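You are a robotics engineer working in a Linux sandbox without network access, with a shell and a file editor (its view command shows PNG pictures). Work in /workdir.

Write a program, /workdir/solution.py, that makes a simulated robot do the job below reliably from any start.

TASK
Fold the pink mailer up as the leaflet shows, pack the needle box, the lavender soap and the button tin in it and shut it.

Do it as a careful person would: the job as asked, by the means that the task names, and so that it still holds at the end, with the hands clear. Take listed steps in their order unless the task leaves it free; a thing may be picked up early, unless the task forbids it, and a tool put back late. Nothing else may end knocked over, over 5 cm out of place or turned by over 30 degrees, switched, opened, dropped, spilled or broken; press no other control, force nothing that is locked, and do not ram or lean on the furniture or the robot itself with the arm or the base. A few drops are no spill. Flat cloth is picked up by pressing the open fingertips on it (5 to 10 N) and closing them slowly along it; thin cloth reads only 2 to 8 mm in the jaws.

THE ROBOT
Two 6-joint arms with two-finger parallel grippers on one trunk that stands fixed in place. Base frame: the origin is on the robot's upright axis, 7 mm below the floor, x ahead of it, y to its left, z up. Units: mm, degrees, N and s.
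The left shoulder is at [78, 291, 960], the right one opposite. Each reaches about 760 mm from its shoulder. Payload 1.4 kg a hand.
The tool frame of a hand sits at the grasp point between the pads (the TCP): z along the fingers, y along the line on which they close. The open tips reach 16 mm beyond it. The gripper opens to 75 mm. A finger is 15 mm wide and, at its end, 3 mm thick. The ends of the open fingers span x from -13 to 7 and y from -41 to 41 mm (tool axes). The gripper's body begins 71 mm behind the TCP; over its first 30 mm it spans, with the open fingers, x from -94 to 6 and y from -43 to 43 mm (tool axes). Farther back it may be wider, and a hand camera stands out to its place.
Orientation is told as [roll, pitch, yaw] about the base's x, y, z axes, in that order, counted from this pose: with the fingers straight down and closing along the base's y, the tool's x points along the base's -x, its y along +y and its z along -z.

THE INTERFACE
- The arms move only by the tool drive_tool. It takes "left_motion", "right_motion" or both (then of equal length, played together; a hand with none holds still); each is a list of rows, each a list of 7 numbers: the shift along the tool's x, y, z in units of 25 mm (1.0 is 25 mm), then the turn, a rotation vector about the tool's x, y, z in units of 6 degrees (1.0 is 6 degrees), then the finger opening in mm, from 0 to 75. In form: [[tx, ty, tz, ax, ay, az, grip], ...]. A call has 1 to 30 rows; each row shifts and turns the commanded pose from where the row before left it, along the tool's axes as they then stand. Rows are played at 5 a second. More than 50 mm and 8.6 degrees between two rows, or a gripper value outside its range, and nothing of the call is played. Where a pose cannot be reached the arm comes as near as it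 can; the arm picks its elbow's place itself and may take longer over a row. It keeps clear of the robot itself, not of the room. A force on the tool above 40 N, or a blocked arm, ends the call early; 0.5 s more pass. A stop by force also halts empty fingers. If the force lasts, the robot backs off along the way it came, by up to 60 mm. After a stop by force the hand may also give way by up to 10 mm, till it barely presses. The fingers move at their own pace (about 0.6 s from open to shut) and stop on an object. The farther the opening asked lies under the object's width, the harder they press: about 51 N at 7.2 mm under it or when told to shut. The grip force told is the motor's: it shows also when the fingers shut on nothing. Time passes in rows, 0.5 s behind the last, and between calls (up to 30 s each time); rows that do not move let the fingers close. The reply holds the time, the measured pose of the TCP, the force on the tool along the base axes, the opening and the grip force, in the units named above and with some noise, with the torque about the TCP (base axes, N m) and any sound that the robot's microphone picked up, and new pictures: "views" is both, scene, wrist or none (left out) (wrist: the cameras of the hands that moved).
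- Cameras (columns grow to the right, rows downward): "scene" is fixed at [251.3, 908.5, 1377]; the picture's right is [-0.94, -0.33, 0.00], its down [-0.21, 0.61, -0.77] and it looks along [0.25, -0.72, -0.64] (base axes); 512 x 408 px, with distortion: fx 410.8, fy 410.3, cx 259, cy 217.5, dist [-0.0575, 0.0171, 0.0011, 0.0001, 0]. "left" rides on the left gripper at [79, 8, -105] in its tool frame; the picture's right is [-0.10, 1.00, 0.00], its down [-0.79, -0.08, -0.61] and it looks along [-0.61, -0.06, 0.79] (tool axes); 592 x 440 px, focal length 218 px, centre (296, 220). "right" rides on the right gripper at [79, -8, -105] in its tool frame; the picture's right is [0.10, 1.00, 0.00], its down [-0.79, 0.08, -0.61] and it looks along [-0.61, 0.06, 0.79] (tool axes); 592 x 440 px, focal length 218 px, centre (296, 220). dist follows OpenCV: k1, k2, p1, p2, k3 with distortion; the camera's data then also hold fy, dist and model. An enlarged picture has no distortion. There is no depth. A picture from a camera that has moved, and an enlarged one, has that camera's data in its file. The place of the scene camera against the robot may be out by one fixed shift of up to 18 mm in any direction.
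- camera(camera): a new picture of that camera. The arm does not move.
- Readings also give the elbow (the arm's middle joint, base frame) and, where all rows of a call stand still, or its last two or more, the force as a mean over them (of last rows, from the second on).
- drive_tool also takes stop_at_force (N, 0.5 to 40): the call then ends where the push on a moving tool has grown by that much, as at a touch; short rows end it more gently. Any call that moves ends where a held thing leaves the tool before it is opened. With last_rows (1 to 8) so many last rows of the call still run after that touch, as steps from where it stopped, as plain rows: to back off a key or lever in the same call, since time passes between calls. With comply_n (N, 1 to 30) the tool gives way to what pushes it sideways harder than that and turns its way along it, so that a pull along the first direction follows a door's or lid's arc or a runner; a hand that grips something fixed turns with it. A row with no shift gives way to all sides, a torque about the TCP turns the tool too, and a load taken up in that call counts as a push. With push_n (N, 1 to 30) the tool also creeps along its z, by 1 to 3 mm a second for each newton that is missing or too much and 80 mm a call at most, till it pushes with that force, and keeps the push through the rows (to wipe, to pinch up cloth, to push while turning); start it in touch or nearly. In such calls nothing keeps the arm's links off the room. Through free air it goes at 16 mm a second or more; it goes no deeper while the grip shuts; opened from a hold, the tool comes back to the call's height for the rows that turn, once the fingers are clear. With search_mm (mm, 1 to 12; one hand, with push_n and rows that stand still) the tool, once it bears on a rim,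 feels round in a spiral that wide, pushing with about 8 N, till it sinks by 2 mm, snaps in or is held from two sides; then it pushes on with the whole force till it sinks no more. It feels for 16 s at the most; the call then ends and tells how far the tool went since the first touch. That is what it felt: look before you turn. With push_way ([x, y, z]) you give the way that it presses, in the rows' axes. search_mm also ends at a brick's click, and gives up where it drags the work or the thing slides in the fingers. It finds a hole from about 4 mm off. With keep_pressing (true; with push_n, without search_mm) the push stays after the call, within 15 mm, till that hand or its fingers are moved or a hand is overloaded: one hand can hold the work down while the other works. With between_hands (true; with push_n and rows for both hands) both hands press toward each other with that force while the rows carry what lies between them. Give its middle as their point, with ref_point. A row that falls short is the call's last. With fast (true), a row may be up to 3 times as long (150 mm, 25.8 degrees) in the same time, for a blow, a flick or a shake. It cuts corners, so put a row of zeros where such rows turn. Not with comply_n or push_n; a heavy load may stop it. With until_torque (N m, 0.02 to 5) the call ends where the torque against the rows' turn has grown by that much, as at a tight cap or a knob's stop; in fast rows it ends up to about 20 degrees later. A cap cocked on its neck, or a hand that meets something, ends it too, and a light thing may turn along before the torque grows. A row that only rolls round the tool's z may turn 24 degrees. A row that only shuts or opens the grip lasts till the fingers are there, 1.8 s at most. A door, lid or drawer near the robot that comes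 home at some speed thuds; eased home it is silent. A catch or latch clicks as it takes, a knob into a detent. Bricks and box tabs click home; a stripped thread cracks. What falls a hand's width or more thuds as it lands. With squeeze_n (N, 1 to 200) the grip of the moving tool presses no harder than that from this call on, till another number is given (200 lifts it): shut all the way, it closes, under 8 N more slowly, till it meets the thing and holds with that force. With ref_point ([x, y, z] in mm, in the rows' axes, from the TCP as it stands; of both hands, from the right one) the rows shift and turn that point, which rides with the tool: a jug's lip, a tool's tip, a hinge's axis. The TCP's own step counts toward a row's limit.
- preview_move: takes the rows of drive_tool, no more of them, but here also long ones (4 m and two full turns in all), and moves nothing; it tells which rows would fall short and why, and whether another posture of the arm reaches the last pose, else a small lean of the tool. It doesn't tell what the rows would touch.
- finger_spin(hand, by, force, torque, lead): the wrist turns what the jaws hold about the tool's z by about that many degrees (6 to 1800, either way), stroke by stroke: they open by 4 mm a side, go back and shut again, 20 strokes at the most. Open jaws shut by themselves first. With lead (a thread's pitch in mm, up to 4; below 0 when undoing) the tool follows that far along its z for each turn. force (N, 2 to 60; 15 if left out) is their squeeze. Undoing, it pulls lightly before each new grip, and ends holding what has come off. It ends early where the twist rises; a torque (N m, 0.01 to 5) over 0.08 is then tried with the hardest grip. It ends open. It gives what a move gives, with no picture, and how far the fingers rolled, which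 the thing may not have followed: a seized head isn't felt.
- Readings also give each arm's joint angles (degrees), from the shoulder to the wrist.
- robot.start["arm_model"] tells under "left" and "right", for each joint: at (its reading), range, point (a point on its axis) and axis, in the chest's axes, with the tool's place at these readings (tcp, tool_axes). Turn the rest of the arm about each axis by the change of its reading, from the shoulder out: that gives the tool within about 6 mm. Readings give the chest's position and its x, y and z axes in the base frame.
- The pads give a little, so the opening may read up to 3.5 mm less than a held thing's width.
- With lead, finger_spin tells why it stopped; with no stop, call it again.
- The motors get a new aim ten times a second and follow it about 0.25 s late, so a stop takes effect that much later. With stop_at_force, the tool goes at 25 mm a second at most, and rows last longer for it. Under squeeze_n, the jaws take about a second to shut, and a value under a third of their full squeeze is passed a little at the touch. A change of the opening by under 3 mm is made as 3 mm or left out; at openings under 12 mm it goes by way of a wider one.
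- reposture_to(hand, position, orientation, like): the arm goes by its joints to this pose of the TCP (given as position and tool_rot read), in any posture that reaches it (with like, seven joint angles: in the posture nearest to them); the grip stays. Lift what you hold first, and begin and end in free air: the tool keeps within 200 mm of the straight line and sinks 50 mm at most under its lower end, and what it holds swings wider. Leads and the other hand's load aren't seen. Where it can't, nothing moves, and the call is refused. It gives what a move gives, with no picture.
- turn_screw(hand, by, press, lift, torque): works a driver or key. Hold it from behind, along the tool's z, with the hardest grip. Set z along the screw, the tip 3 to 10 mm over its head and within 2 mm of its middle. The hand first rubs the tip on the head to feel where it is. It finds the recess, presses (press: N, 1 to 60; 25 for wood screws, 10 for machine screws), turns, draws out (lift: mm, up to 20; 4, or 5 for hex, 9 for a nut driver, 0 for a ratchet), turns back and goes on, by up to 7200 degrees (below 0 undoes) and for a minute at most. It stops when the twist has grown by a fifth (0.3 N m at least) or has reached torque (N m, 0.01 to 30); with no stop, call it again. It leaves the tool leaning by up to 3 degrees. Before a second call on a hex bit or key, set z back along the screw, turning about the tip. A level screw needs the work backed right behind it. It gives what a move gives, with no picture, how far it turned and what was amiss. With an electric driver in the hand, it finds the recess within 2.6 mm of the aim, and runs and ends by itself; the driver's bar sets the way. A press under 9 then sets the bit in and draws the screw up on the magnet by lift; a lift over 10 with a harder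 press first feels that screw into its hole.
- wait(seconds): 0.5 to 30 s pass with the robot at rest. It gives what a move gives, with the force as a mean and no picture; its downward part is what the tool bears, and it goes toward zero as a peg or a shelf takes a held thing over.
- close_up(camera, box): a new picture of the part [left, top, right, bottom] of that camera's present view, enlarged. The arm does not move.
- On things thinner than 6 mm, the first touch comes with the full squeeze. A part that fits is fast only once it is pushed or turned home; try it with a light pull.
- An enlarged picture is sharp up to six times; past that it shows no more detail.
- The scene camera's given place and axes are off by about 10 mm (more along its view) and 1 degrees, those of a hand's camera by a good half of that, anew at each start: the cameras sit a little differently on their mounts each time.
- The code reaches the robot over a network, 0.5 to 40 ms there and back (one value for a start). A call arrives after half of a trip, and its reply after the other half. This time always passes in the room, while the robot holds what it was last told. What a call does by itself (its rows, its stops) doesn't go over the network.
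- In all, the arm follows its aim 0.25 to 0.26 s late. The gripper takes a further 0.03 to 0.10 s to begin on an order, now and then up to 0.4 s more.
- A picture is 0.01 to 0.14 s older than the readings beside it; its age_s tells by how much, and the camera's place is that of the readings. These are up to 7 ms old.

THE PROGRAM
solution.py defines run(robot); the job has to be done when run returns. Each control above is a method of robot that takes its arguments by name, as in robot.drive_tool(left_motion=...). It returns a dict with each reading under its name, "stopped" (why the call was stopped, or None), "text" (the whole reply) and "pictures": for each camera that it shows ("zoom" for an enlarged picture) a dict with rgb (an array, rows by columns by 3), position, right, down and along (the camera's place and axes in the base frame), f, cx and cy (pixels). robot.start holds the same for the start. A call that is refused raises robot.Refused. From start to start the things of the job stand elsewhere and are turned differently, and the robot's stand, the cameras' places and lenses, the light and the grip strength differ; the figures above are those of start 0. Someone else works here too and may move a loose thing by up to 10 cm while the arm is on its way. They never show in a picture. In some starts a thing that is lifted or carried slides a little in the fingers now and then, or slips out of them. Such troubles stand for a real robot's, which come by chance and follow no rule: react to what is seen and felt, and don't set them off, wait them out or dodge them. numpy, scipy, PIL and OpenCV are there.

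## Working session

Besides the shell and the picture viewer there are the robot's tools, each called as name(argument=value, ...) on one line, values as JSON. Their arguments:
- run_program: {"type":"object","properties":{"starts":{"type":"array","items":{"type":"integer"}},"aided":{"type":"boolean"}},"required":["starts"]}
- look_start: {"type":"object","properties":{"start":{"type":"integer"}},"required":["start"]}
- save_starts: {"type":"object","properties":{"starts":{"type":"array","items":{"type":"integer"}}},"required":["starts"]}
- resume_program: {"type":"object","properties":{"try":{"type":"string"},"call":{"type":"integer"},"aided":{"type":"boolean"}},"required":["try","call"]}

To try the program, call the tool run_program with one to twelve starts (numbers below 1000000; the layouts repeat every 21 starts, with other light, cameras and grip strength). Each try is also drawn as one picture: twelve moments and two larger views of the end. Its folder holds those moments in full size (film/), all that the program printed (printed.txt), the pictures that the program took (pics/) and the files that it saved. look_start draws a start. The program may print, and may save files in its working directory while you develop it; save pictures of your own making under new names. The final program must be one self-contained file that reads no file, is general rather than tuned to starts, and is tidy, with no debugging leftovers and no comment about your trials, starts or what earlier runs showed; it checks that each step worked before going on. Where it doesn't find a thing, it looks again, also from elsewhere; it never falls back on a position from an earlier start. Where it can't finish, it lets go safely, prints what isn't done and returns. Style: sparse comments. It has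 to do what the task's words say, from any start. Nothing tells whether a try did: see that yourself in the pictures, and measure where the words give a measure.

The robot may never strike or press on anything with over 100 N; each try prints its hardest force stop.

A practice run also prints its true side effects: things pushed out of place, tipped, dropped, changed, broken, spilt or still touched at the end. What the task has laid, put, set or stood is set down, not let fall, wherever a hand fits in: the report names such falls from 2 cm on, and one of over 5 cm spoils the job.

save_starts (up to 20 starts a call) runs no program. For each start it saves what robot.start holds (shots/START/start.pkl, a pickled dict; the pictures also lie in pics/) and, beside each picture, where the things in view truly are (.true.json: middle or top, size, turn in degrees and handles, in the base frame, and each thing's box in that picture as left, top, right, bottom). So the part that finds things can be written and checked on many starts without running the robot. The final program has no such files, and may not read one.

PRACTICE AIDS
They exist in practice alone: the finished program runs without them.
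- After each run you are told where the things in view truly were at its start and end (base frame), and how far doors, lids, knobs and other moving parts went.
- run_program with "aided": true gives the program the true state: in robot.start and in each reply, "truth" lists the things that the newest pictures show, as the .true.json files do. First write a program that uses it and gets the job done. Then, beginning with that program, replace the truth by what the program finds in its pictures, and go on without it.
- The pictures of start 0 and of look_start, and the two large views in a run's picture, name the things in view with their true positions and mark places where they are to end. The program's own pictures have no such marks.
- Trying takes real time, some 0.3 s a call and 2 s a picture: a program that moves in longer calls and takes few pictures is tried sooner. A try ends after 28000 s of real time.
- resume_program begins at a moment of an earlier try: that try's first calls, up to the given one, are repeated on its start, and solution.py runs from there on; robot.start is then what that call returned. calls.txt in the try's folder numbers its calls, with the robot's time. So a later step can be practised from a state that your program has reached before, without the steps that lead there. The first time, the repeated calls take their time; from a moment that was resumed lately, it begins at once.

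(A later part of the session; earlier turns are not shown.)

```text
start 141: the program ran to its end; ended at 2000 s after 855 calls; force stops 1, the hardest at 40 N; side effects: none; picture: runs/137_start141/film.png
truly, at the start (base frame, mm): pink mailer middle [299.0, 142.0, 733.0], turned -65.0 degrees; needle box middle [433.0, -287.0, 747.0], turned 162.0 degrees; pink mailer inside top [303.0, 143.0, 734.0], turned -65.0 degrees; lavender soap middle [398.0, -375.0, 748.0], turned 153.0 degrees; button tin middle [468.0, -199.0, 748.0], turned 158.0 degrees; narrow cream board middle [433.0, -287.0, 735.0], turned 158.0 degrees; pink mailer right front ear middle [266.0, -6.0, 733.0], turned to -0.0 degrees (shut 90.0, open 0.0); pink mailer front wall middle [215.0, 103.0, 733.0], turned to 0.0 degrees (shut 90.0, open 0.0); pink mailer right outer wall middle [356.0, 19.0, 733.0], turned to -0.0 degrees (shut 90.0, open 0.0); pink mailer right inner wall middle [389.0, -53.0, 733.0], turned to 0.0 degrees (shut 90.0, open 0.0); pink mailer right wall top middle [372.0, -17.0, 733.0], turned to 0.0 degrees (shut 90.0, open 0.0); pink mailer right back ear middle [433.0, 71.0, 733.0], turned to 0.0 degrees (shut 90.0, open 0.0); pink mailer back wall middle [384.0, 180.0, 733.0], turned to -0.0 degrees (shut 90.0, open 0.0); pink mailer left front ear middle [166.0, 212.0, 733.0], turned to -0.0 degrees (shut 90.0, open 0.0); pink mailer left outer wall middle [243.0, 264.0, 733.0], turned to -0.0 degrees (shut 90.0, open 0.0); pink mailer left back ear middle [332.0, 289.0, 733.0], turned to 0.0 degrees (shut 90.0, open 0.0)
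truly, at the end (base frame, mm): pink mailer middle [437.0, 10.0, 733.0], turned -76.0 degrees; narrow cream board middle [433.0, -287.0, 735.0], turned 158.0 degrees; pink mailer left wall top middle [414.0, 102.0, 806.0], turned to 88.7 degrees (shut 90.0, open 0.0); pink mailer left outer wall middle [413.0, 106.0, 769.0], turned to 89.6 degrees (shut 90.0, open 0.0); pink mailer left lid wing middle [419.0, 92.0, 776.0], turned to 96.5 degrees (shut 90.0, open 0.0); pink mailer right wall top middle [461.0, -82.0, 805.0], turned to 92.1 degrees (shut 90.0, open 0.0); pink mailer right front ear middle [430.0, -90.0, 768.0], turned to 89.5 degrees (shut 90.0, open 0.0); pink mailer right outer wall middle [461.0, -85.0, 769.0], turned to 89.6 degrees (shut 90.0, open 0.0); pink mailer right inner wall middle [460.0, -79.0, 769.0], turned to 87.4 degrees (shut 90.0, open 0.0)
truly, parts that move: pink mailer right front ear turns from 90 (shut) to 0 (open) degrees: -0 at the start, -33.9 to 143.4 on the way, 89.5 at the end; pink mailer front wall turns from 90 (shut) to 0 (open) degrees: 0 at the start, 0 to 149 on the way, 89.4 at the end; pink mailer right outer wall turns from 90 (shut) to 0 (open) degrees: -0 at the start, -0 to 93.1 on the way, 89.6 at the end; pink mailer right inner wall turns from 90 (shut) to 0 (open) degrees: 0 at the start, 0 to 132.2 on the way, 87.4 at the end; pink mailer right wall top turns from 90 (shut) to 0 (open) degrees: 0 at the start, -1.1 to 94.5 on the way, 92.1 at the end; pink mailer right back ear turns from 90 (shut) to 0 (open) degrees: 0 at the start, -14.9 to 139.2 on the way, 89.5 at the end; pink mailer back wall turns from 90 (shut) to 0 (open) degrees: -0 at the start, -1.1 to 142.3 on the way, 90.9 at the end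; pink mailer left front ear turns from 90 (shut) to 0 (open) degrees: -0 at the start, -33.9 to 144.6 on the way, 89.5 at the end
The mailer is folded, packed and shut.
DONE

start 144: the program ran to its end; ended at 2091 s after 918 calls; force stops 0; side effects: none; picture: runs/137_start144/film.png
truly, at the start (base frame, mm): pink mailer middle [460.0, 276.0, 744.0], turned -99.0 degrees; needle box middle [513.0, -128.0, 758.0], turned -97.0 degrees; pink mailer inside top [464.0, 276.0, 745.0], turned -99.0 degrees; lavender soap middle [606.0, -147.0, 759.0], turned -106.0 degrees; button tin middle [420.0, -110.0, 759.0], turned -101.0 degrees; pink mailer right front ear middle [351.0, 172.0, 744.0], turned to -0.0 degrees (shut 90.0, open 0.0); pink mailer front wall middle [369.0, 291.0, 744.0], turned to 0.0 degrees (shut 90.0, open 0.0); pink mailer right outer wall middle [439.0, 143.0, 744.0], turned to -0.0 degrees (shut 90.0, open 0.0); pink mailer right wall top middle [433.0, 104.0, 744.0], turned to 0.0 degrees (shut 90.0, open 0.0); pink mailer right inner wall middle [427.0, 65.0, 744.0], turned to 0.0 degrees (shut 90.0, open 0.0); pink mailer right back ear middle [532.0, 143.0, 744.0], turned to 0.0 degrees (shut 90.0, open 0.0); pink mailer back wall middle [552.0, 262.0, 744.0], turned to -0.0 degrees (shut 90.0, open 0.0); pink mailer left front ear middle [389.0, 409.0, 744.0], turned to -0.0 degrees (shut 90.0, open 0.0); pink mailer left outer wall middle [481.0, 410.0, 744.0], turned to -0.0 degrees (shut 90.0, open 0.0); pink mailer right lid wing middle [624.0, 135.0, 744.0], turned to 0.0 degrees (shut 90.0, open 0.0); pink mailer left wall top middle [488.0, 449.0, 744.0], turned to 0.0 degrees (shut 90.0, open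 0.0)
truly, at the end (base frame, mm): pink mailer middle [379.0, 99.0, 744.0], turned -74.0 degrees; pink mailer left wall top middle [353.0, 190.0, 817.0], turned to 87.9 degrees (shut 90.0, open 0.0); pink mailer left outer wall middle [353.0, 194.0, 781.0], turned to 89.6 degrees (shut 90.0, open 0.0); pink mailer left lid wing middle [358.0, 183.0, 788.0], turned to 90.4 degrees (shut 90.0, open 0.0); pink mailer left inner wall middle [354.0, 187.0, 781.0], turned to 91.5 degrees (shut 90.0, open 0.0); pink mailer lid middle [379.0, 99.0, 815.0], turned to 91.4 degrees (shut 90.0, open 0.0); pink mailer back wall middle [433.0, 114.0, 781.0], turned to 91.0 degrees (shut 90.0, open 0.0); pink mailer tuck flap middle [327.0, 84.0, 779.0], turned to 88.3 degrees (shut 90.0, open 0.0); pink mailer front wall middle [324.0, 83.0, 780.0], turned to 89.3 degrees (shut 90.0, open 0.0); narrow cream board middle [514.0, -128.0, 746.0], turned -102.0 degrees
truly, parts that move: pink mailer right front ear turns from 90 (shut) to 0 (open) degrees: -0 at the start, -41.1 to 145.2 on the way, 89.5 at the end; pink mailer front wall turns from 90 (shut) to 0 (open) degrees: 0 at the start, 0 to 151.1 on the way, 89.3 at the end; pink mailer right outer wall turns from 90 (shut) to 0 (open) degrees: -0 at the start, -0.5 to 91.2 on the way, 89.6 at the end; pink mailer right wall top turns from 90 (shut) to 0 (open) degrees: 0 at the start, -0.3 to 92.1 on the way, 90.6 at the end; pink mailer right inner wall turns from 90 (shut) to 0 (open) degrees: 0 at the start, 0 to 124.9 on the way, 88.8 at the end; pink mailer right back ear turns from 90 (shut) to 0 (open) degrees: 0 at the start, -15.6 to 145.6 on the way, 89.5 at the end; pink mailer back wall turns from 90 (shut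) to 0 (open) degrees: -0 at the start, -1 to 142.1 on the way, 91 at the end; pink mailer left front ear turns from 90 (shut) to 0 (open) degrees: -0 at the start, -43.4 to 144.6 on the way, 89.5 at the end
The mailer is folded, packed and shut.
DONE

start 146: the program ran to its end; ended at 1834 s after 785 calls; force stops 0; side effects: none; picture: runs/137_start146/film.png
truly, at the start (base frame, mm): pink mailer middle [463.0, 57.0, 749.0], turned -96.0 degrees; needle box middle [541.0, -369.0, 763.0], turned 62.0 degrees; pink mailer inside top [467.0, 57.0, 750.0], turned -96.0 degrees; lavender soap middle [461.0, -319.0, 764.0], turned 53.0 degrees; button tin middle [622.0, -420.0, 764.0], turned 58.0 degrees; pink mailer front wall middle [371.0, 67.0, 749.0], turned to 0.0 degrees (shut 90.0, open 0.0); pink mailer right front ear middle [359.0, -52.0, 749.0], turned to -0.0 degrees (shut 90.0, open 0.0); pink mailer left front ear middle [386.0, 187.0, 749.0], turned to -0.0 degrees (shut 90.0, open 0.0); pink mailer right inner wall middle [439.0, -156.0, 749.0], turned to 0.0 degrees (shut 90.0, open 0.0); pink mailer right wall top middle [444.0, -117.0, 749.0], turned to 0.0 degrees (shut 90.0, open 0.0); pink mailer right outer wall middle [448.0, -77.0, 749.0], turned to -0.0 degrees (shut 90.0, open 0.0); narrow cream board middle [541.0, -369.0, 751.0], turned 58.0 degrees; pink mailer left outer wall middle [478.0, 191.0, 749.0], turned to -0.0 degrees (shut 90.0, open 0.0); pink mailer left wall top middle [483.0, 231.0, 749.0], turned to 0.0 degrees (shut 90.0, open 0.0); pink mailer back wall middle [556.0, 47.0, 749.0], turned to -0.0 degrees (shut 90.0, open 0.0); pink mailer right back ear middle [541.0, -73.0, 749.0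], turned to 0.0 degrees (shut 90.0, open 0.0)
truly, at the end (base frame, mm): pink mailer middle [423.0, -24.0, 749.0], turned -69.0 degrees; narrow cream board middle [541.0, -369.0, 751.0], turned 58.0 degrees; pink mailer right wall top middle [457.0, -112.0, 822.0], turned to 88.9 degrees (shut 90.0, open 0.0); pink mailer right front ear middle [428.0, -124.0, 784.0], turned to 89.5 degrees (shut 90.0, open 0.0); pink mailer right outer wall middle [459.0, -116.0, 786.0], turned to 89.6 degrees (shut 90.0, open 0.0); pink mailer right inner wall middle [456.0, -109.0, 786.0], turned to 90.6 degrees (shut 90.0, open 0.0); pink mailer right lid wing middle [456.0, -103.0, 792.0], turned to 92.9 degrees (shut 90.0, open 0.0); pink mailer left wall top middle [389.0, 65.0, 822.0], turned to 89.3 degrees (shut 90.0, open 0.0); pink mailer left outer wall middle [387.0, 68.0, 786.0], turned to 89.6 degrees (shut 90.0, open 0.0); pink mailer left lid wing middle [393.0, 59.0, 792.0], turned to 89.2 degrees (shut 90.0, open 0.0); pink mailer front wall middle [370.0, -44.0, 785.0], turned to 89.3 degrees (shut 90.0, open 0.0); pink mailer tuck flap middle [373.0, -43.0, 784.0], turned to 88.3 degrees (shut 90.0, open 0.0); pink mailer lid middle [423.0, -24.0, 819.0], turned to 91.4 degrees (shut 90.0, open 0.0)
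truly, parts that move: pink mailer front wall turns from 90 (shut) to 0 (open) degrees: 0 at the start, 0 to 150.4 on the way, 89.3 at the end; pink mailer right front ear turns from 90 (shut) to 0 (open) degrees: -0 at the start, -38.4 to 145.1 on the way, 89.5 at the end; pink mailer left front ear turns from 90 (shut) to 0 (open) degrees: -0 at the start, -41 to 144.8 on the way, 89.5 at the end; pink mailer right inner wall turns from 90 (shut) to 0 (open) degrees: 0 at the start, 0 to 130.7 on the way, 90.6 at the end; pink mailer right wall top turns from 90 (shut) to 0 (open) degrees: 0 at the start, -1.1 to 90.8 on the way, 88.9 at the end; pink mailer right outer wall turns from 90 (shut) to 0 (open) degrees: -0 at the start, -4 to 91.6 on the way, 89.6 at the end; pink mailer left outer wall turns from 90 (shut) to 0 (open) degrees: -0 at the start, -0.1 to 90.3 on the way, 89.6 at the end; pink mailer left wall top turns from 90 (shut) to 0 (open) degrees: 0 at the start, 0 to 91.6 on the way, 89.3 at the end
The mailer is folded, packed and shut.
DONE
```

```bash
cd /workdir && ./lg.sh 137 140 | tail -80
```

```text
--- runs/137_start140
 calibrate 0.59 0.61|bias [-7.7 0.6 -0.7] 0.1 [323.3 326.6 734.3] y-71.9 things [-3.8 -2.1 -3.3] 1 [-3 -3.9 -0.5] -1 [-3.1 -2.1 2 ] -82|B [380 200 -15] 16 2|S [330 292 -61] 10 l|== 44 [335, 280] y-69 |S [329 290 -62] 27 l|== 55 [332, 286] y-64 |S [339 289 -59] 19 l|== 66 [352, 295] y-60 ~ xy[-2 7]|S [328 249 -49] 5 l|== 77 [332, 243] y-49 TIN![426 -41 750] ~ xy[-1 5]|plan 21 l calibrate 0.68 0.78|bias [-19 6.3 0.4] 0.6 [313 249.3 735.4] y-48.4 things [1 -0.9 -4.2] 1 [1.8 -0.5 -2.3] -1 [0.6 -1.7 2 ] -14
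>> start_lid plan 20 l sunk1 == 143 [325, 240] y-46 lid=12
>> start_front plan 3 l sunk-2 == 162 [326, 240] y-46 t7 front=14 back=7 lid=15 ~ front=28(14) back=-1(7) fe+=10(0)
>> fold_front B [395 185 -20] 5 1|S [367 261 -22] 26 l|== 174 [349, 264] y-27 t7 ~ front=29(15) back=-0(7) fe+=10(-1)|plan 6 r sunk0 == 195 [351, 265] y-26 t8 front=84 fe-=-15 fe+=-13 ~ back=-2(7)
>> stand_lid B [395 185 -20] 13 1|S [395 185 -20] 1 l|== 207 [417, 179] y-21 t8 front=76 ~ front=66(76) back=-2(8) fe-=8(-15)|WRONG|plan 12 l sunk2 == 231 [417, 178] y-21 back=9 lid=44 ~ lid=50(44)
>> fold_front plan 3 r sunk0 == 249 front=77 ~ xy[5 -1]
>> fold_back B [395 200 -115] 16 1|S [380 275 -55] 1 l|== 261 [399, 267] y-56 front=73|S [395 275 -100] 1 l|== 271 [411, 269] y-99 front=70 BOX![520 -50 750] SOAP![615 -49 750] TIN![425 -50 750]|S [395 215 -115] 1 l|== 282 [419, 213] y-113 lid=42 BOX![517 -75 750] SOAP![611 -59 750] TIN![423 -90 750]|plan 22 r sunk2 == 302 [420, 213] y-113 back=72 lid=-33 be-=-8 be+=-8 ~ tuck=8(1)
>> fold_ear front 1 plan 20 l sunk1 == 325 front=84 fe+=82 ~ tuck=8(1)
>> fold_ear back 1 B [335 275 -70] 25 18|S [335 275 -90] 1 l|== 335 [355, 267] y-91 lid=-35|plan 31 r sunk0 == 354 be+=41
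>> fold_ear back 1 B [395 275 -80] 21 3|S [395 275 -80] 1 l|== 365 [414, 266] y-82 BOARD![517 -75 738]|plan 18 l sunk3 == 387 [407, 316, 768] y-93 t35 front=82 back=68 be+=82 q0.18 ~ xy[28 4] back=36(68) fe-=-8(-14) fe+=-0(82) w+=-24(1)|WRONG|== 392 ~ xy[-9 -1]
>> fold_ear front -1 == 407 [395, 317] y-94 back=66 be-=-5|plan 13 l sunk-1 == 432 [396, 318] y-94 front=85 fe-=82
>> fold_ear back -1 B [335 110 -105] 17 1|S [335 140 -105] 1 l|== 443 [352, 140] y-105 BOX![519 -88 750] SOAP![611 -64 750] TIN![427 -111 750]|plan 17 l sunk-0 == 468 [353, 140] y-106 back=73 be-=77
>> start_side 1 B [380 185 -110] 15 2|S [380 185 -110] 1 l|== 480 [395, 177] y-110 back=67|plan 15 r sunk-0 == 495 [395, 178] y-110 
>> start_side 1 B None 9 49|plan 15 r sunk-0 == 509 i+=30
>> raise_side 1 B [395 215 -65] 7 3|S [380 245 -100] 1 l|== 520 [399, 236] y-101 |S [395 245 -70] 1 l|== 532 [411, 240] y-71 BOARD![519 -88 738]|plan 9 r sunk0 == 553 [410, 239] y-71 front=82 o+=45 t+=2 i+=45
>> roll_side 1 plan 22 r sunk3 |sunk-1 |## STOP 574 stopped in row 7 (right hand): the held thing l the tool|## STOP 591 stopped in row 4 (right hand): the held thing l the tool|== 607 [406, 239] y-70 be-=77 ~ xy[5 -2]
>> start_side -1 B [395 125 -85] 11 1|S [395 125 -85] 1 l|== 618 [412, 121] y-86 ~ tuck=7(1)|plan 11 l sunk1 == 633 ~ tuck=8(1)
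>> raise_side -1 plan 12 l sunk2 == 655 [410, 118] y-85 t-=3 i-=49 t+=95 i+=85
>> roll_side -1 plan 19 l sunk-1 |== 690 ~ tuck=10(1)
>> pack needle box plan 4 r off [-5 8 -0] 0 held [-1 2 -4] above [6 3 -5] slip [0 4 -3] drift [1 4 0] put [-30 -0 10] 1 0 == 725 [411, 120] y-85 BOX[-30 -0 10]
>> pack lavender soap B [380 245 -70] 17 1|S [380 245 -70] 1 l|== 742 [400, 234] y-71 |plan 17 l TROUBLE the lavender soap is not where it was|== 757 [399, 240] y-69 
>> pack lavender soap B None 22 49|plan 28 l TROUBLE the lavender soap is not where it was|== 777 ~ tuck=6(1)
>> pack lavender soap B None 19 69|plan 25 l TROUBLE the lavender soap is not where it was|== 798 
>> pack lavender soap B None 23 89|plan 29 l TROUBLE the lavender soap is not where it was|== 818 ~ tuck=7(1)
>> pack lavender soap B None 19 109|plan 25 l TROUBLE the lavender soap is not where it was|== 837 
>> pack lavender soap B None 22 129|plan 28 l TROUBLE the lavender soap is not where it was|== 858 ~ tuck=8(1)
>> pack lavender soap B None 19 149|plan 25 l TROUBLE the lavender soap is not where it was|== 880 |Stopped: pack keeps failing Not done: packing the lavender soap, packing the button tin, shutting the mailer|DONE|
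```

```bash
cd /workdir && head -60 runs/137_start140/log.txt | cut -c1-400; ls runs/137_start140 | head -100
```

```text
   calibrate 0.59 0.61
   bias [-7.7  0.6 -0.7] 0.1 [323.3 326.6 734.3] y-71.9  things [-3.8 -2.1 -3.3] 1 [-3.  -3.9 -0.5] -1 [-3.1 -2.1  2. ] -82
== state 34 call 34
   best pose [380 200 -15] 16 2
   shift [330. 292. -61.] 10 left
== 44 [335, 280, 735] y-69 
   shift [329. 290. -62.] 27 left
== 55 [332, 286, 735] y-64 
   shift [339. 289. -59.] 19 left
== 66 [352, 295, 735] y-60  ~ xy[-2.  7.]
   shift [328. 249. -49.] 5 left
== 77 [332, 243, 735] y-49  TIN![426. -41. 750.] ~ xy[-1.  5.]
plan 21 left    calibrate 0.68 0.78
   bias [-19.    6.3   0.4] 0.6 [313.  249.3 735.4] y-48.4  things [ 1.  -0.9 -4.2] 1 [ 1.8 -0.5 -2.3] -1 [ 0.6 -1.7  2. ] -14
== state 128 call 128
>> start_lid plan 20 left sunk1 == 143 [325, 240, 735] y-46 lid=12
>> start_front plan 3 left sunk-2 == 162 [326, 240, 743] y-46 t7 front=14 back=7 lid=15 ~ front=28(14) back=-1(7) fe+=10(0)
>> fold_front    best pose [395 185 -20] 5 1
   shift [367. 261. -22.] 26 left
== 174 [349, 264, 743] y-27 t7  ~ front=29(15) back=-0(7) fe+=10(-1)
plan 6 right sunk0 == 195 [351, 265, 743] y-26 t8 front=84 fe-=-15 fe+=-13 ~ back=-2(7)
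>> stand_lid    best pose [395 185 -20] 13 1
   shift [395. 185. -20.] 1 left
== 207 [417, 179, 743] y-21 t8 front=76 ~ front=66(76) back=-2(8) fe-=8(-15)
WRONG
plan 12 left sunk2 == 231 [417, 178, 735] y-21 back=9 lid=44 ~ lid=50(44)
>> fold_front plan 3 right sunk0 == 249 front=77 ~ xy[ 5. -1.]
>> fold_back    best pose [ 395  200 -115] 16 1
   shift [380. 275. -55.] 1 left
== 261 [399, 267, 735] y-56 front=73
   shift [ 395.  275. -100.] 1 left
== 271 [411, 269, 735] y-99 front=70 BOX![520. -50. 750.] SOAP![615. -49. 750.] TIN![425. -50. 750.]
   shift [ 395.  215. -115.] 1 left
== 282 [419, 213, 735] y-113 lid=42 BOX![517. -75. 750.] SOAP![611. -59. 750.] TIN![423. -90. 750.]
plan 22 right sunk2 == 302 [420, 213, 735] y-113 back=72 lid=-33 be-=-8 be+=-8 ~ tuck=8(1)
>> fold_ear front 1 plan 20 left sunk1 == 325 front=84 fe+=82 ~ tuck=8(1)
>> fold_ear back 1    best pose [335 275 -70] 25 18
   shift [335. 275. -90.] 1 left
== 335 [355, 267, 735] y-91 lid=-35
plan 31 right sunk0 == 354 be+=41
>> fold_ear back 1    best pose [395 275 -80] 21 3
   shift [395. 275. -80.] 1 left
== 365 [414, 266, 735] y-82  BOARD![517. -75. 738.]
plan 18 left sunk3 == 387 [407, 316, 768] y-93 t35 front=82 back=68 be+=82 q0.18 ~ xy[28.  4.] back=36(68) fe-=-8(-14) fe+=-0(82) w+=-24(1)
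WRONG
== 392  ~ xy[-9. -1.]
>> fold_ear front -1 == 407 [395, 317, 735] y-94 back=66 be-=-5
plan 13 left sunk-1 == 432 [396, 318, 735] y-94 front=85 fe-=82
>> fold_ear back -1    best pose [ 335  110 -105] 17 1
   shift [ 335.  140. -105.] 1 left
== 443 [352, 140, 735] y-105  BOX![519. -88. 750.] SOAP![611. -64. 750.] TIN![ 427. -111.  750.]
plan 17 left sunk-0 == 468 [353, 140, 735] y-106 back=73 be-=77
>> start_side 1    best pose [ 380  185 -110] 15 2
   shift [ 380.  185. -110.] 1 left
== 480 [395, 177, 735] y-110 back=67
plan 15 right sunk-0 == 495 [395, 178, 735] y-110 
>> start_side 1    best pose None 9 49
plan 15 right sunk-0 == 509 i+=30
>> raise_side 1    best pose [395 215 -65] 7 3
   shift [ 380.  245. -100.] 1 left
128.state
143.state
162.state
174.state
195.state
207.state
231.state
249.state
261.state
271.state
282.state
302.state
325.state
335.state
34.state
354.state
365.state
387.state
392.state
407.state
432.state
44.state
443.state
468.state
480.state
495.state
509.state
520.state
532.state
55.state
553.state
607.state
618.state
633.state
655.state
66.state
690.state
725.state
742.state
757.state
77.state
777.state
798.state
818.state
837.state
858.state
880.state
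above0711.pkl
above0711.views
after0719.pkl
after0719.views
calls.txt
film
film.png
held0706.pkl
held0706.views
log.txt
look0044.pkl
look0044.views
look0055.pkl
look0055.views
look0066.pkl
look0066.views
look0077.pkl
look0077.views
look0143.pkl
look0143.views
look0162.pkl
look0162.views
look0174.pkl
look0174.views
look0195.pkl
look0195.views
look0207.pkl
look0207.views
look0231.pkl
look0231.views
look0249.pkl
look0249.views
look0261.pkl
look0261.views
look0271.pkl
look0271.views
look0282.pkl
look0282.views
look0302.pkl
look0302.views
look0325.pkl
look0325.views
look0335.pkl
look0335.views
look0354.pkl
look0354.views
look0365.pkl
look0365.views
look0387.pkl
look0387.views
look0392.pkl
look0392.views
look0407.pkl
```

```bash
cd /workdir && cat src/42_table.py src/50_survey.py
```

```text
# ---------------------------------------------------------------- the table and the things on it

CELL, BOARD = 4, 8.0
COMPASS = np.array([heading(angle)[:2] for angle in range(0, 360, 15)]).T


def cells(points):
    return tuple(np.moveaxis(np.clip((points[..., :2] + [0, 750]) / CELL + 0.5, 0, [249, 399]).astype(int), -1, 0))


class Table:
    """The table top: where it ends, where the low board lies on it and where anything tall stands."""

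    def __init__(self, views, blank, things):
        self.height, self.things = blank.table, things
        grid, shades = table_grid(self.height, CELL), []
        for view in views:
            pixels = view.project(grid + BOARD * Z)
            tones, clear = view.sample(pixels), view.clear(pixels)
            if (clear & is_wood(tones)).sum() > 2000:
                tones -= np.median(tones[clear & is_wood(tones)], 0)
                shades.append(np.where(clear[..., None] & (tones[..., 2:] > -0.7), tones[..., :2], 9))
        shades = np.sort(shades, 0)
        median = np.take_along_axis(shades, (shades < 9).sum(0, keepdims=True) // 2, 0)[0]
        pink, warm = np.moveaxis(cv2.medianBlur(median, 3), 2, 0)
        wood, covered = (abs(pink) < 0.06) & (abs(warm - 0.05) < 0.12), blank.distance(grid) < 12
        middle = (grid[..., 0] < 480) & (abs(grid[..., 1] - 150) < 400) & ~covered
        self.offset, self.inward = front_edge(grid[middle], wood[middle])
        top = self.inland(grid) > 12
        near = np.zeros_like(top)
        for thing in things:
            thing.middle = brightest_spot(thing, views, grid[top & (grid[..., 0] < 800)] + (BOARD + 9) * Z)
            near |= np.linalg.norm(grid - thing.middle, axis=2) < 125
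        strange = top & ~wood & ~covered
        taken = ndimage.binary_dilation(ndimage.binary_opening(strange, iterations=4), np.ones((3, 3)), 3, strange)
        self.low, self.tall = (CELL * ndimage.distance_transform_edt(~chart) - 4 for chart in (
            taken, ndimage.binary_opening(taken & ~near & (grid[..., 0] > 600), iterations=4)))

    def inland(self, points):
        return points @ self.inward - self.offset

    def room(self, points):
        """How far points are from everything on the table but the mailer."""
        index = cells(points)
        gaps = np.hypot(self.low[index], np.maximum(points[..., 2] - self.height - BOARD, 0))
        for thing in self.things:
            if not thing.packed:
                gaps = np.minimum(gaps, thing.distance(points))
        return np.minimum(gaps, self.tall[index])

    def lack(self, mailer, poses):
        """By how many mm the mailer would lack room, or a stand for its floor, in each of some poses."""
        def placed(points):
            return points @ np.swapaxes(spin(Z, poses[..., 2]), -1, -2) + poses[..., None, :] * [1, 1, 0]

        turns, shifts = (each[EDGE_PANEL[::5]] for each in mailer.moved(0, 0, 0).placements())
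        outline = shifts + np.einsum('nij,nj->ni', turns, EDGE_POINT[::5])
        feet = np.array([(u, v, 0) for u in (-80, 80) for v in (-50, 50)])
        room = np.min([self.room(placed(part)).min(-1) for part in np.array_split(outline, 1 + poses.size // 2000)], 0)
        return np.maximum(18 - room, 20 - self.inland(placed(feet)).min(-1))


def front_edge(spots, wood):
    """The line that best parts the wood from what lies before it: its offset and the way across it."""
    lines = []
    for way in map(heading, range(-35, 36)):
        counts, marks = np.histogram(spots @ way, 200, (-200, 600), weights=2.0 * wood - 1)
        lines += zip(np.cumsum(counts), marks[1:], itertools.repeat(way))
    return min(lines, key=lambda line: line[0])[1:]


def brightest_spot(thing, views, spots):
    """Of some spots, the one round which a thing's colour is seen the most."""
    votes = np.zeros((250, 400))
    for view in views:
        pixels = view.project(spots)
        seen = view.within(pixels)
        columns, rows = pixels[seen].round().astype(int).T
        votes[cells(spots[seen])] += thing.colour(*view.tones[rows, columns].T)
    return spots[ndimage.gaussian_filter(votes, 5)[cells(spots)].argmax()]


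def outlines_of(thing, view, within):
    """How far each patch of a thing's colour near its last place reaches in each direction of a picture."""
    pink, warm, bright = np.moveaxis(view.tones, 2, 0)
    coloured, glare = thing.colour(pink, warm, bright), (pink - warm > -0.1) & (pink < 0.2) & (bright > 4.4)
    outlines, core = [], coloured | thing.round & (bright - warm > 5.5)
    for mask in coloured, ndimage.binary_propagation(core, mask=ndimage.binary_closing(coloured | glare)):
        mask = cv2.morphologyEx(mask.astype(np.uint8), cv2.MORPH_CLOSE, np.ones((5, 5)))
        for contour in cv2.findContours(mask, cv2.RETR_EXTERNAL, cv2.CHAIN_APPROX_SIMPLE)[0]:
            pixels = cv2.convexHull(contour)[:, 0]
            ground = view.ground(pixels, thing.middle[2])
            share = cv2.contourArea(ground[:, :2].astype(np.float32)) / thing.size[:2].prod()
            if 0.45 < share < 2.4 and np.linalg.norm(ground.mean(0) - thing.middle) < within and view.within(pixels).all():
                outlines.append((pixels @ COMPASS).max(0) + 1.6)
    return outlines


def locate(thing, views, within, lean=np.eye(3)):
    """Fit a thing's place to the pictures that show it whole and near its last place; returns whether any did."""
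    def fit(*outlines):
        def errors(values):
            corners = values[:3] + thing.corners @ (lean @ turn(Z * values[3])).T
            return np.concatenate([(view.project(corners) @ COMPASS).max(0) - reach for view, reach in outlines])

        view, reach = outlines[0]
        fits = [np.r_[view.ground(COMPASS @ reach / 12, thing.middle[2]), yaw] for yaw in range(0, 180, 15)]
        values = prior = min(fits, key=lambda each: abs(errors(each)).sum())
        for _ in range(4):
            values = improve(errors, values, prior, vec(30, 30, 4, 0 if thing.round else 30), 1.0)[0]
        return np.sqrt(np.mean(errors(values) ** 2)) / (1.2 + 1.5 * view.f[0] / np.linalg.norm(values[:3] - view.eye)), values

    best = []
    for view in views:
        misfits = [(fit((view, outline))[0], tuple(outline)) for outline in outlines_of(thing, view, within)]
        best += [(view, vec(*outline)) for misfit, outline in sorted(misfits)[:1] if misfit < 1]
    if best:
        values = fit(*best)[1]
        thing.middle, thing.yaw = values[:3], values[3]
    return bool(best)


# ---------------------------------------------------------------- getting to know the place

USUAL_TABLE = 742.0
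EYE, GAZE = vec(81, 0, -121), vec(-0.4, 0, 0.92)
PARKED = {'left': vec(25, 5, 95, 70, 0, 0), 'right': vec(-25, 5, 95, 70, 0, 0)}


def by_joints(arm, q):
    """Waypoints from the arm's aim to a posture, straight in its joints."""
    start = solve(arm.side, *arm.aim)[0]
    count = int(abs((q - start) * [2, 2, 2, 1.2, 1.2, 1]).max() / 5.5) + 2
    return [dict(zip(('at', 'axes'), chain(arm.side, each)[:2]), step=40) for each in np.linspace(start, q, count)[1:]]


def lookouts(arm, target, count):
    """Postures, as unlike as can be, from which the hand's camera looks down on a target."""
    swing = np.clip(bearing(target - SHOULDER[arm.side]), -45, 45)
    q = np.random.default_rng(0).uniform([swing - 45, -10, 40, 0, -40, -95], [swing + 45, 60, 125, 82, 40, 95], (30000, 6))
    tip, axes, joints = chain(arm.side, q)
    eye, gaze = tip + axes @ EYE, axes @ GAZE
    safe = ((gaze[:, 2] < -0.6) & (abs(tip[:, 2] - target[2] - 215) < 85) & (eye[:, 2] - target[2] > 200)
            & (abs(np.stack([tip, eye])[..., 0] - 385) < 155).all(0) & (joints[4][0][:, 0] < 540)
            & (tip[:, 1] * np.sign(SHOULDER[arm.side][1]) > -120))
    miss = np.linalg.norm(eye + gaze * (target[2] - eye[:, 2:]) / gaze[:, 2:] - target, axis=1)[safe]
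    found = q[safe][np.argsort(np.maximum(miss, 90), kind='stable')[:120]]
    chosen = [found[0]]
    while len(chosen) < count:
        gaps = np.linalg.norm((found[:, None] - chosen) * [1.5, 1.5, 1, 1, 1, 0.5], axis=2)
        chosen.append(found[gaps.min(1).argmax()])
    return sorted(chosen, key=lambda each: each[5])


def tour(rig, arm, postures):
    """Take a picture from each of some postures, learning on the way how the joints lag."""
    views, ways, errors = [], [], []
    for q in postures:
        rig.move(arm, *by_joints(arm, q), dict(rows=2))
        ways.append(arm.way)
        errors.append(arm.joints_for(*arm.aim)[0] - arm.q)
        views.append(rig.view(arm))
    arm.lag += (np.array(ways) * errors).sum(0) / (len(ways) + 3)
    arm.sag += np.sum(errors, 0) / (len(ways) + 5)
    rig.move(arm, *by_joints(arm, PARKED[arm.side]))
    return views


def discover(rig):
    """Find the flat blank, from more places if need be."""
    views = [rig.view(), *map(rig.view, rig.arms)]
    rig.move_together({arm: by_joints(arm, PARKED[arm.side]) for arm in rig.arms})
    for arm in None, *rig.arms:
        views += tour(rig, arm, lookouts(arm, vec(420, arm.tip[1] / 2, USUAL_TABLE), 3)) if arm else [rig.view()]
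        blank, seen = find_blank(views, USUAL_TABLE)
        if seen > 0.55:
            return blank
    raise Trouble('the mailer is not to be seen')


def survey(rig, guess, things, count):
    """Calibrate both arms and all cameras on the flat blank; returns it and a chart of the table round it."""
    views = [rig.view()]
    for arm in rig.arms:
        views += tour(rig, arm, lookouts(arm, guess.at(0, 60, 0), count))
    blank = find_blank(views[1:], guess.centre[2])[0]
    postures = [arm.joints_for(*arm.aim)[0] for arm in rig.arms]
    error, seen = calibrate(rig, views, blank)
    print('   calibrate %.2f %.2f' % (error, seen))  # DEBUG
    for arm, q in zip(rig.arms, postures):
        arm.aim = chain(arm.side, q + arm.offsets)[:2]
    if error > 1.3 or seen < 0.6:
        raise Trouble('the pictures of the mailer do not agree')
    Table(views, blank, things)
    for x, y in np.median([thing.middle[:2] for thing in things], 0), (500, -100), (400, -400), (450, 450):
        arm = rig.left if y > 200 else rig.right
        views += tour(rig, arm, lookouts(arm, vec(x, y, blank.table), 3))
        table = Table(views, blank, things)
        if all([locate(thing, views[2 * count + 1:], 60) for thing in things]):
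            table.views = views  # DEBUG
            return blank, table
    raise Trouble('not all three things are to be seen')
```

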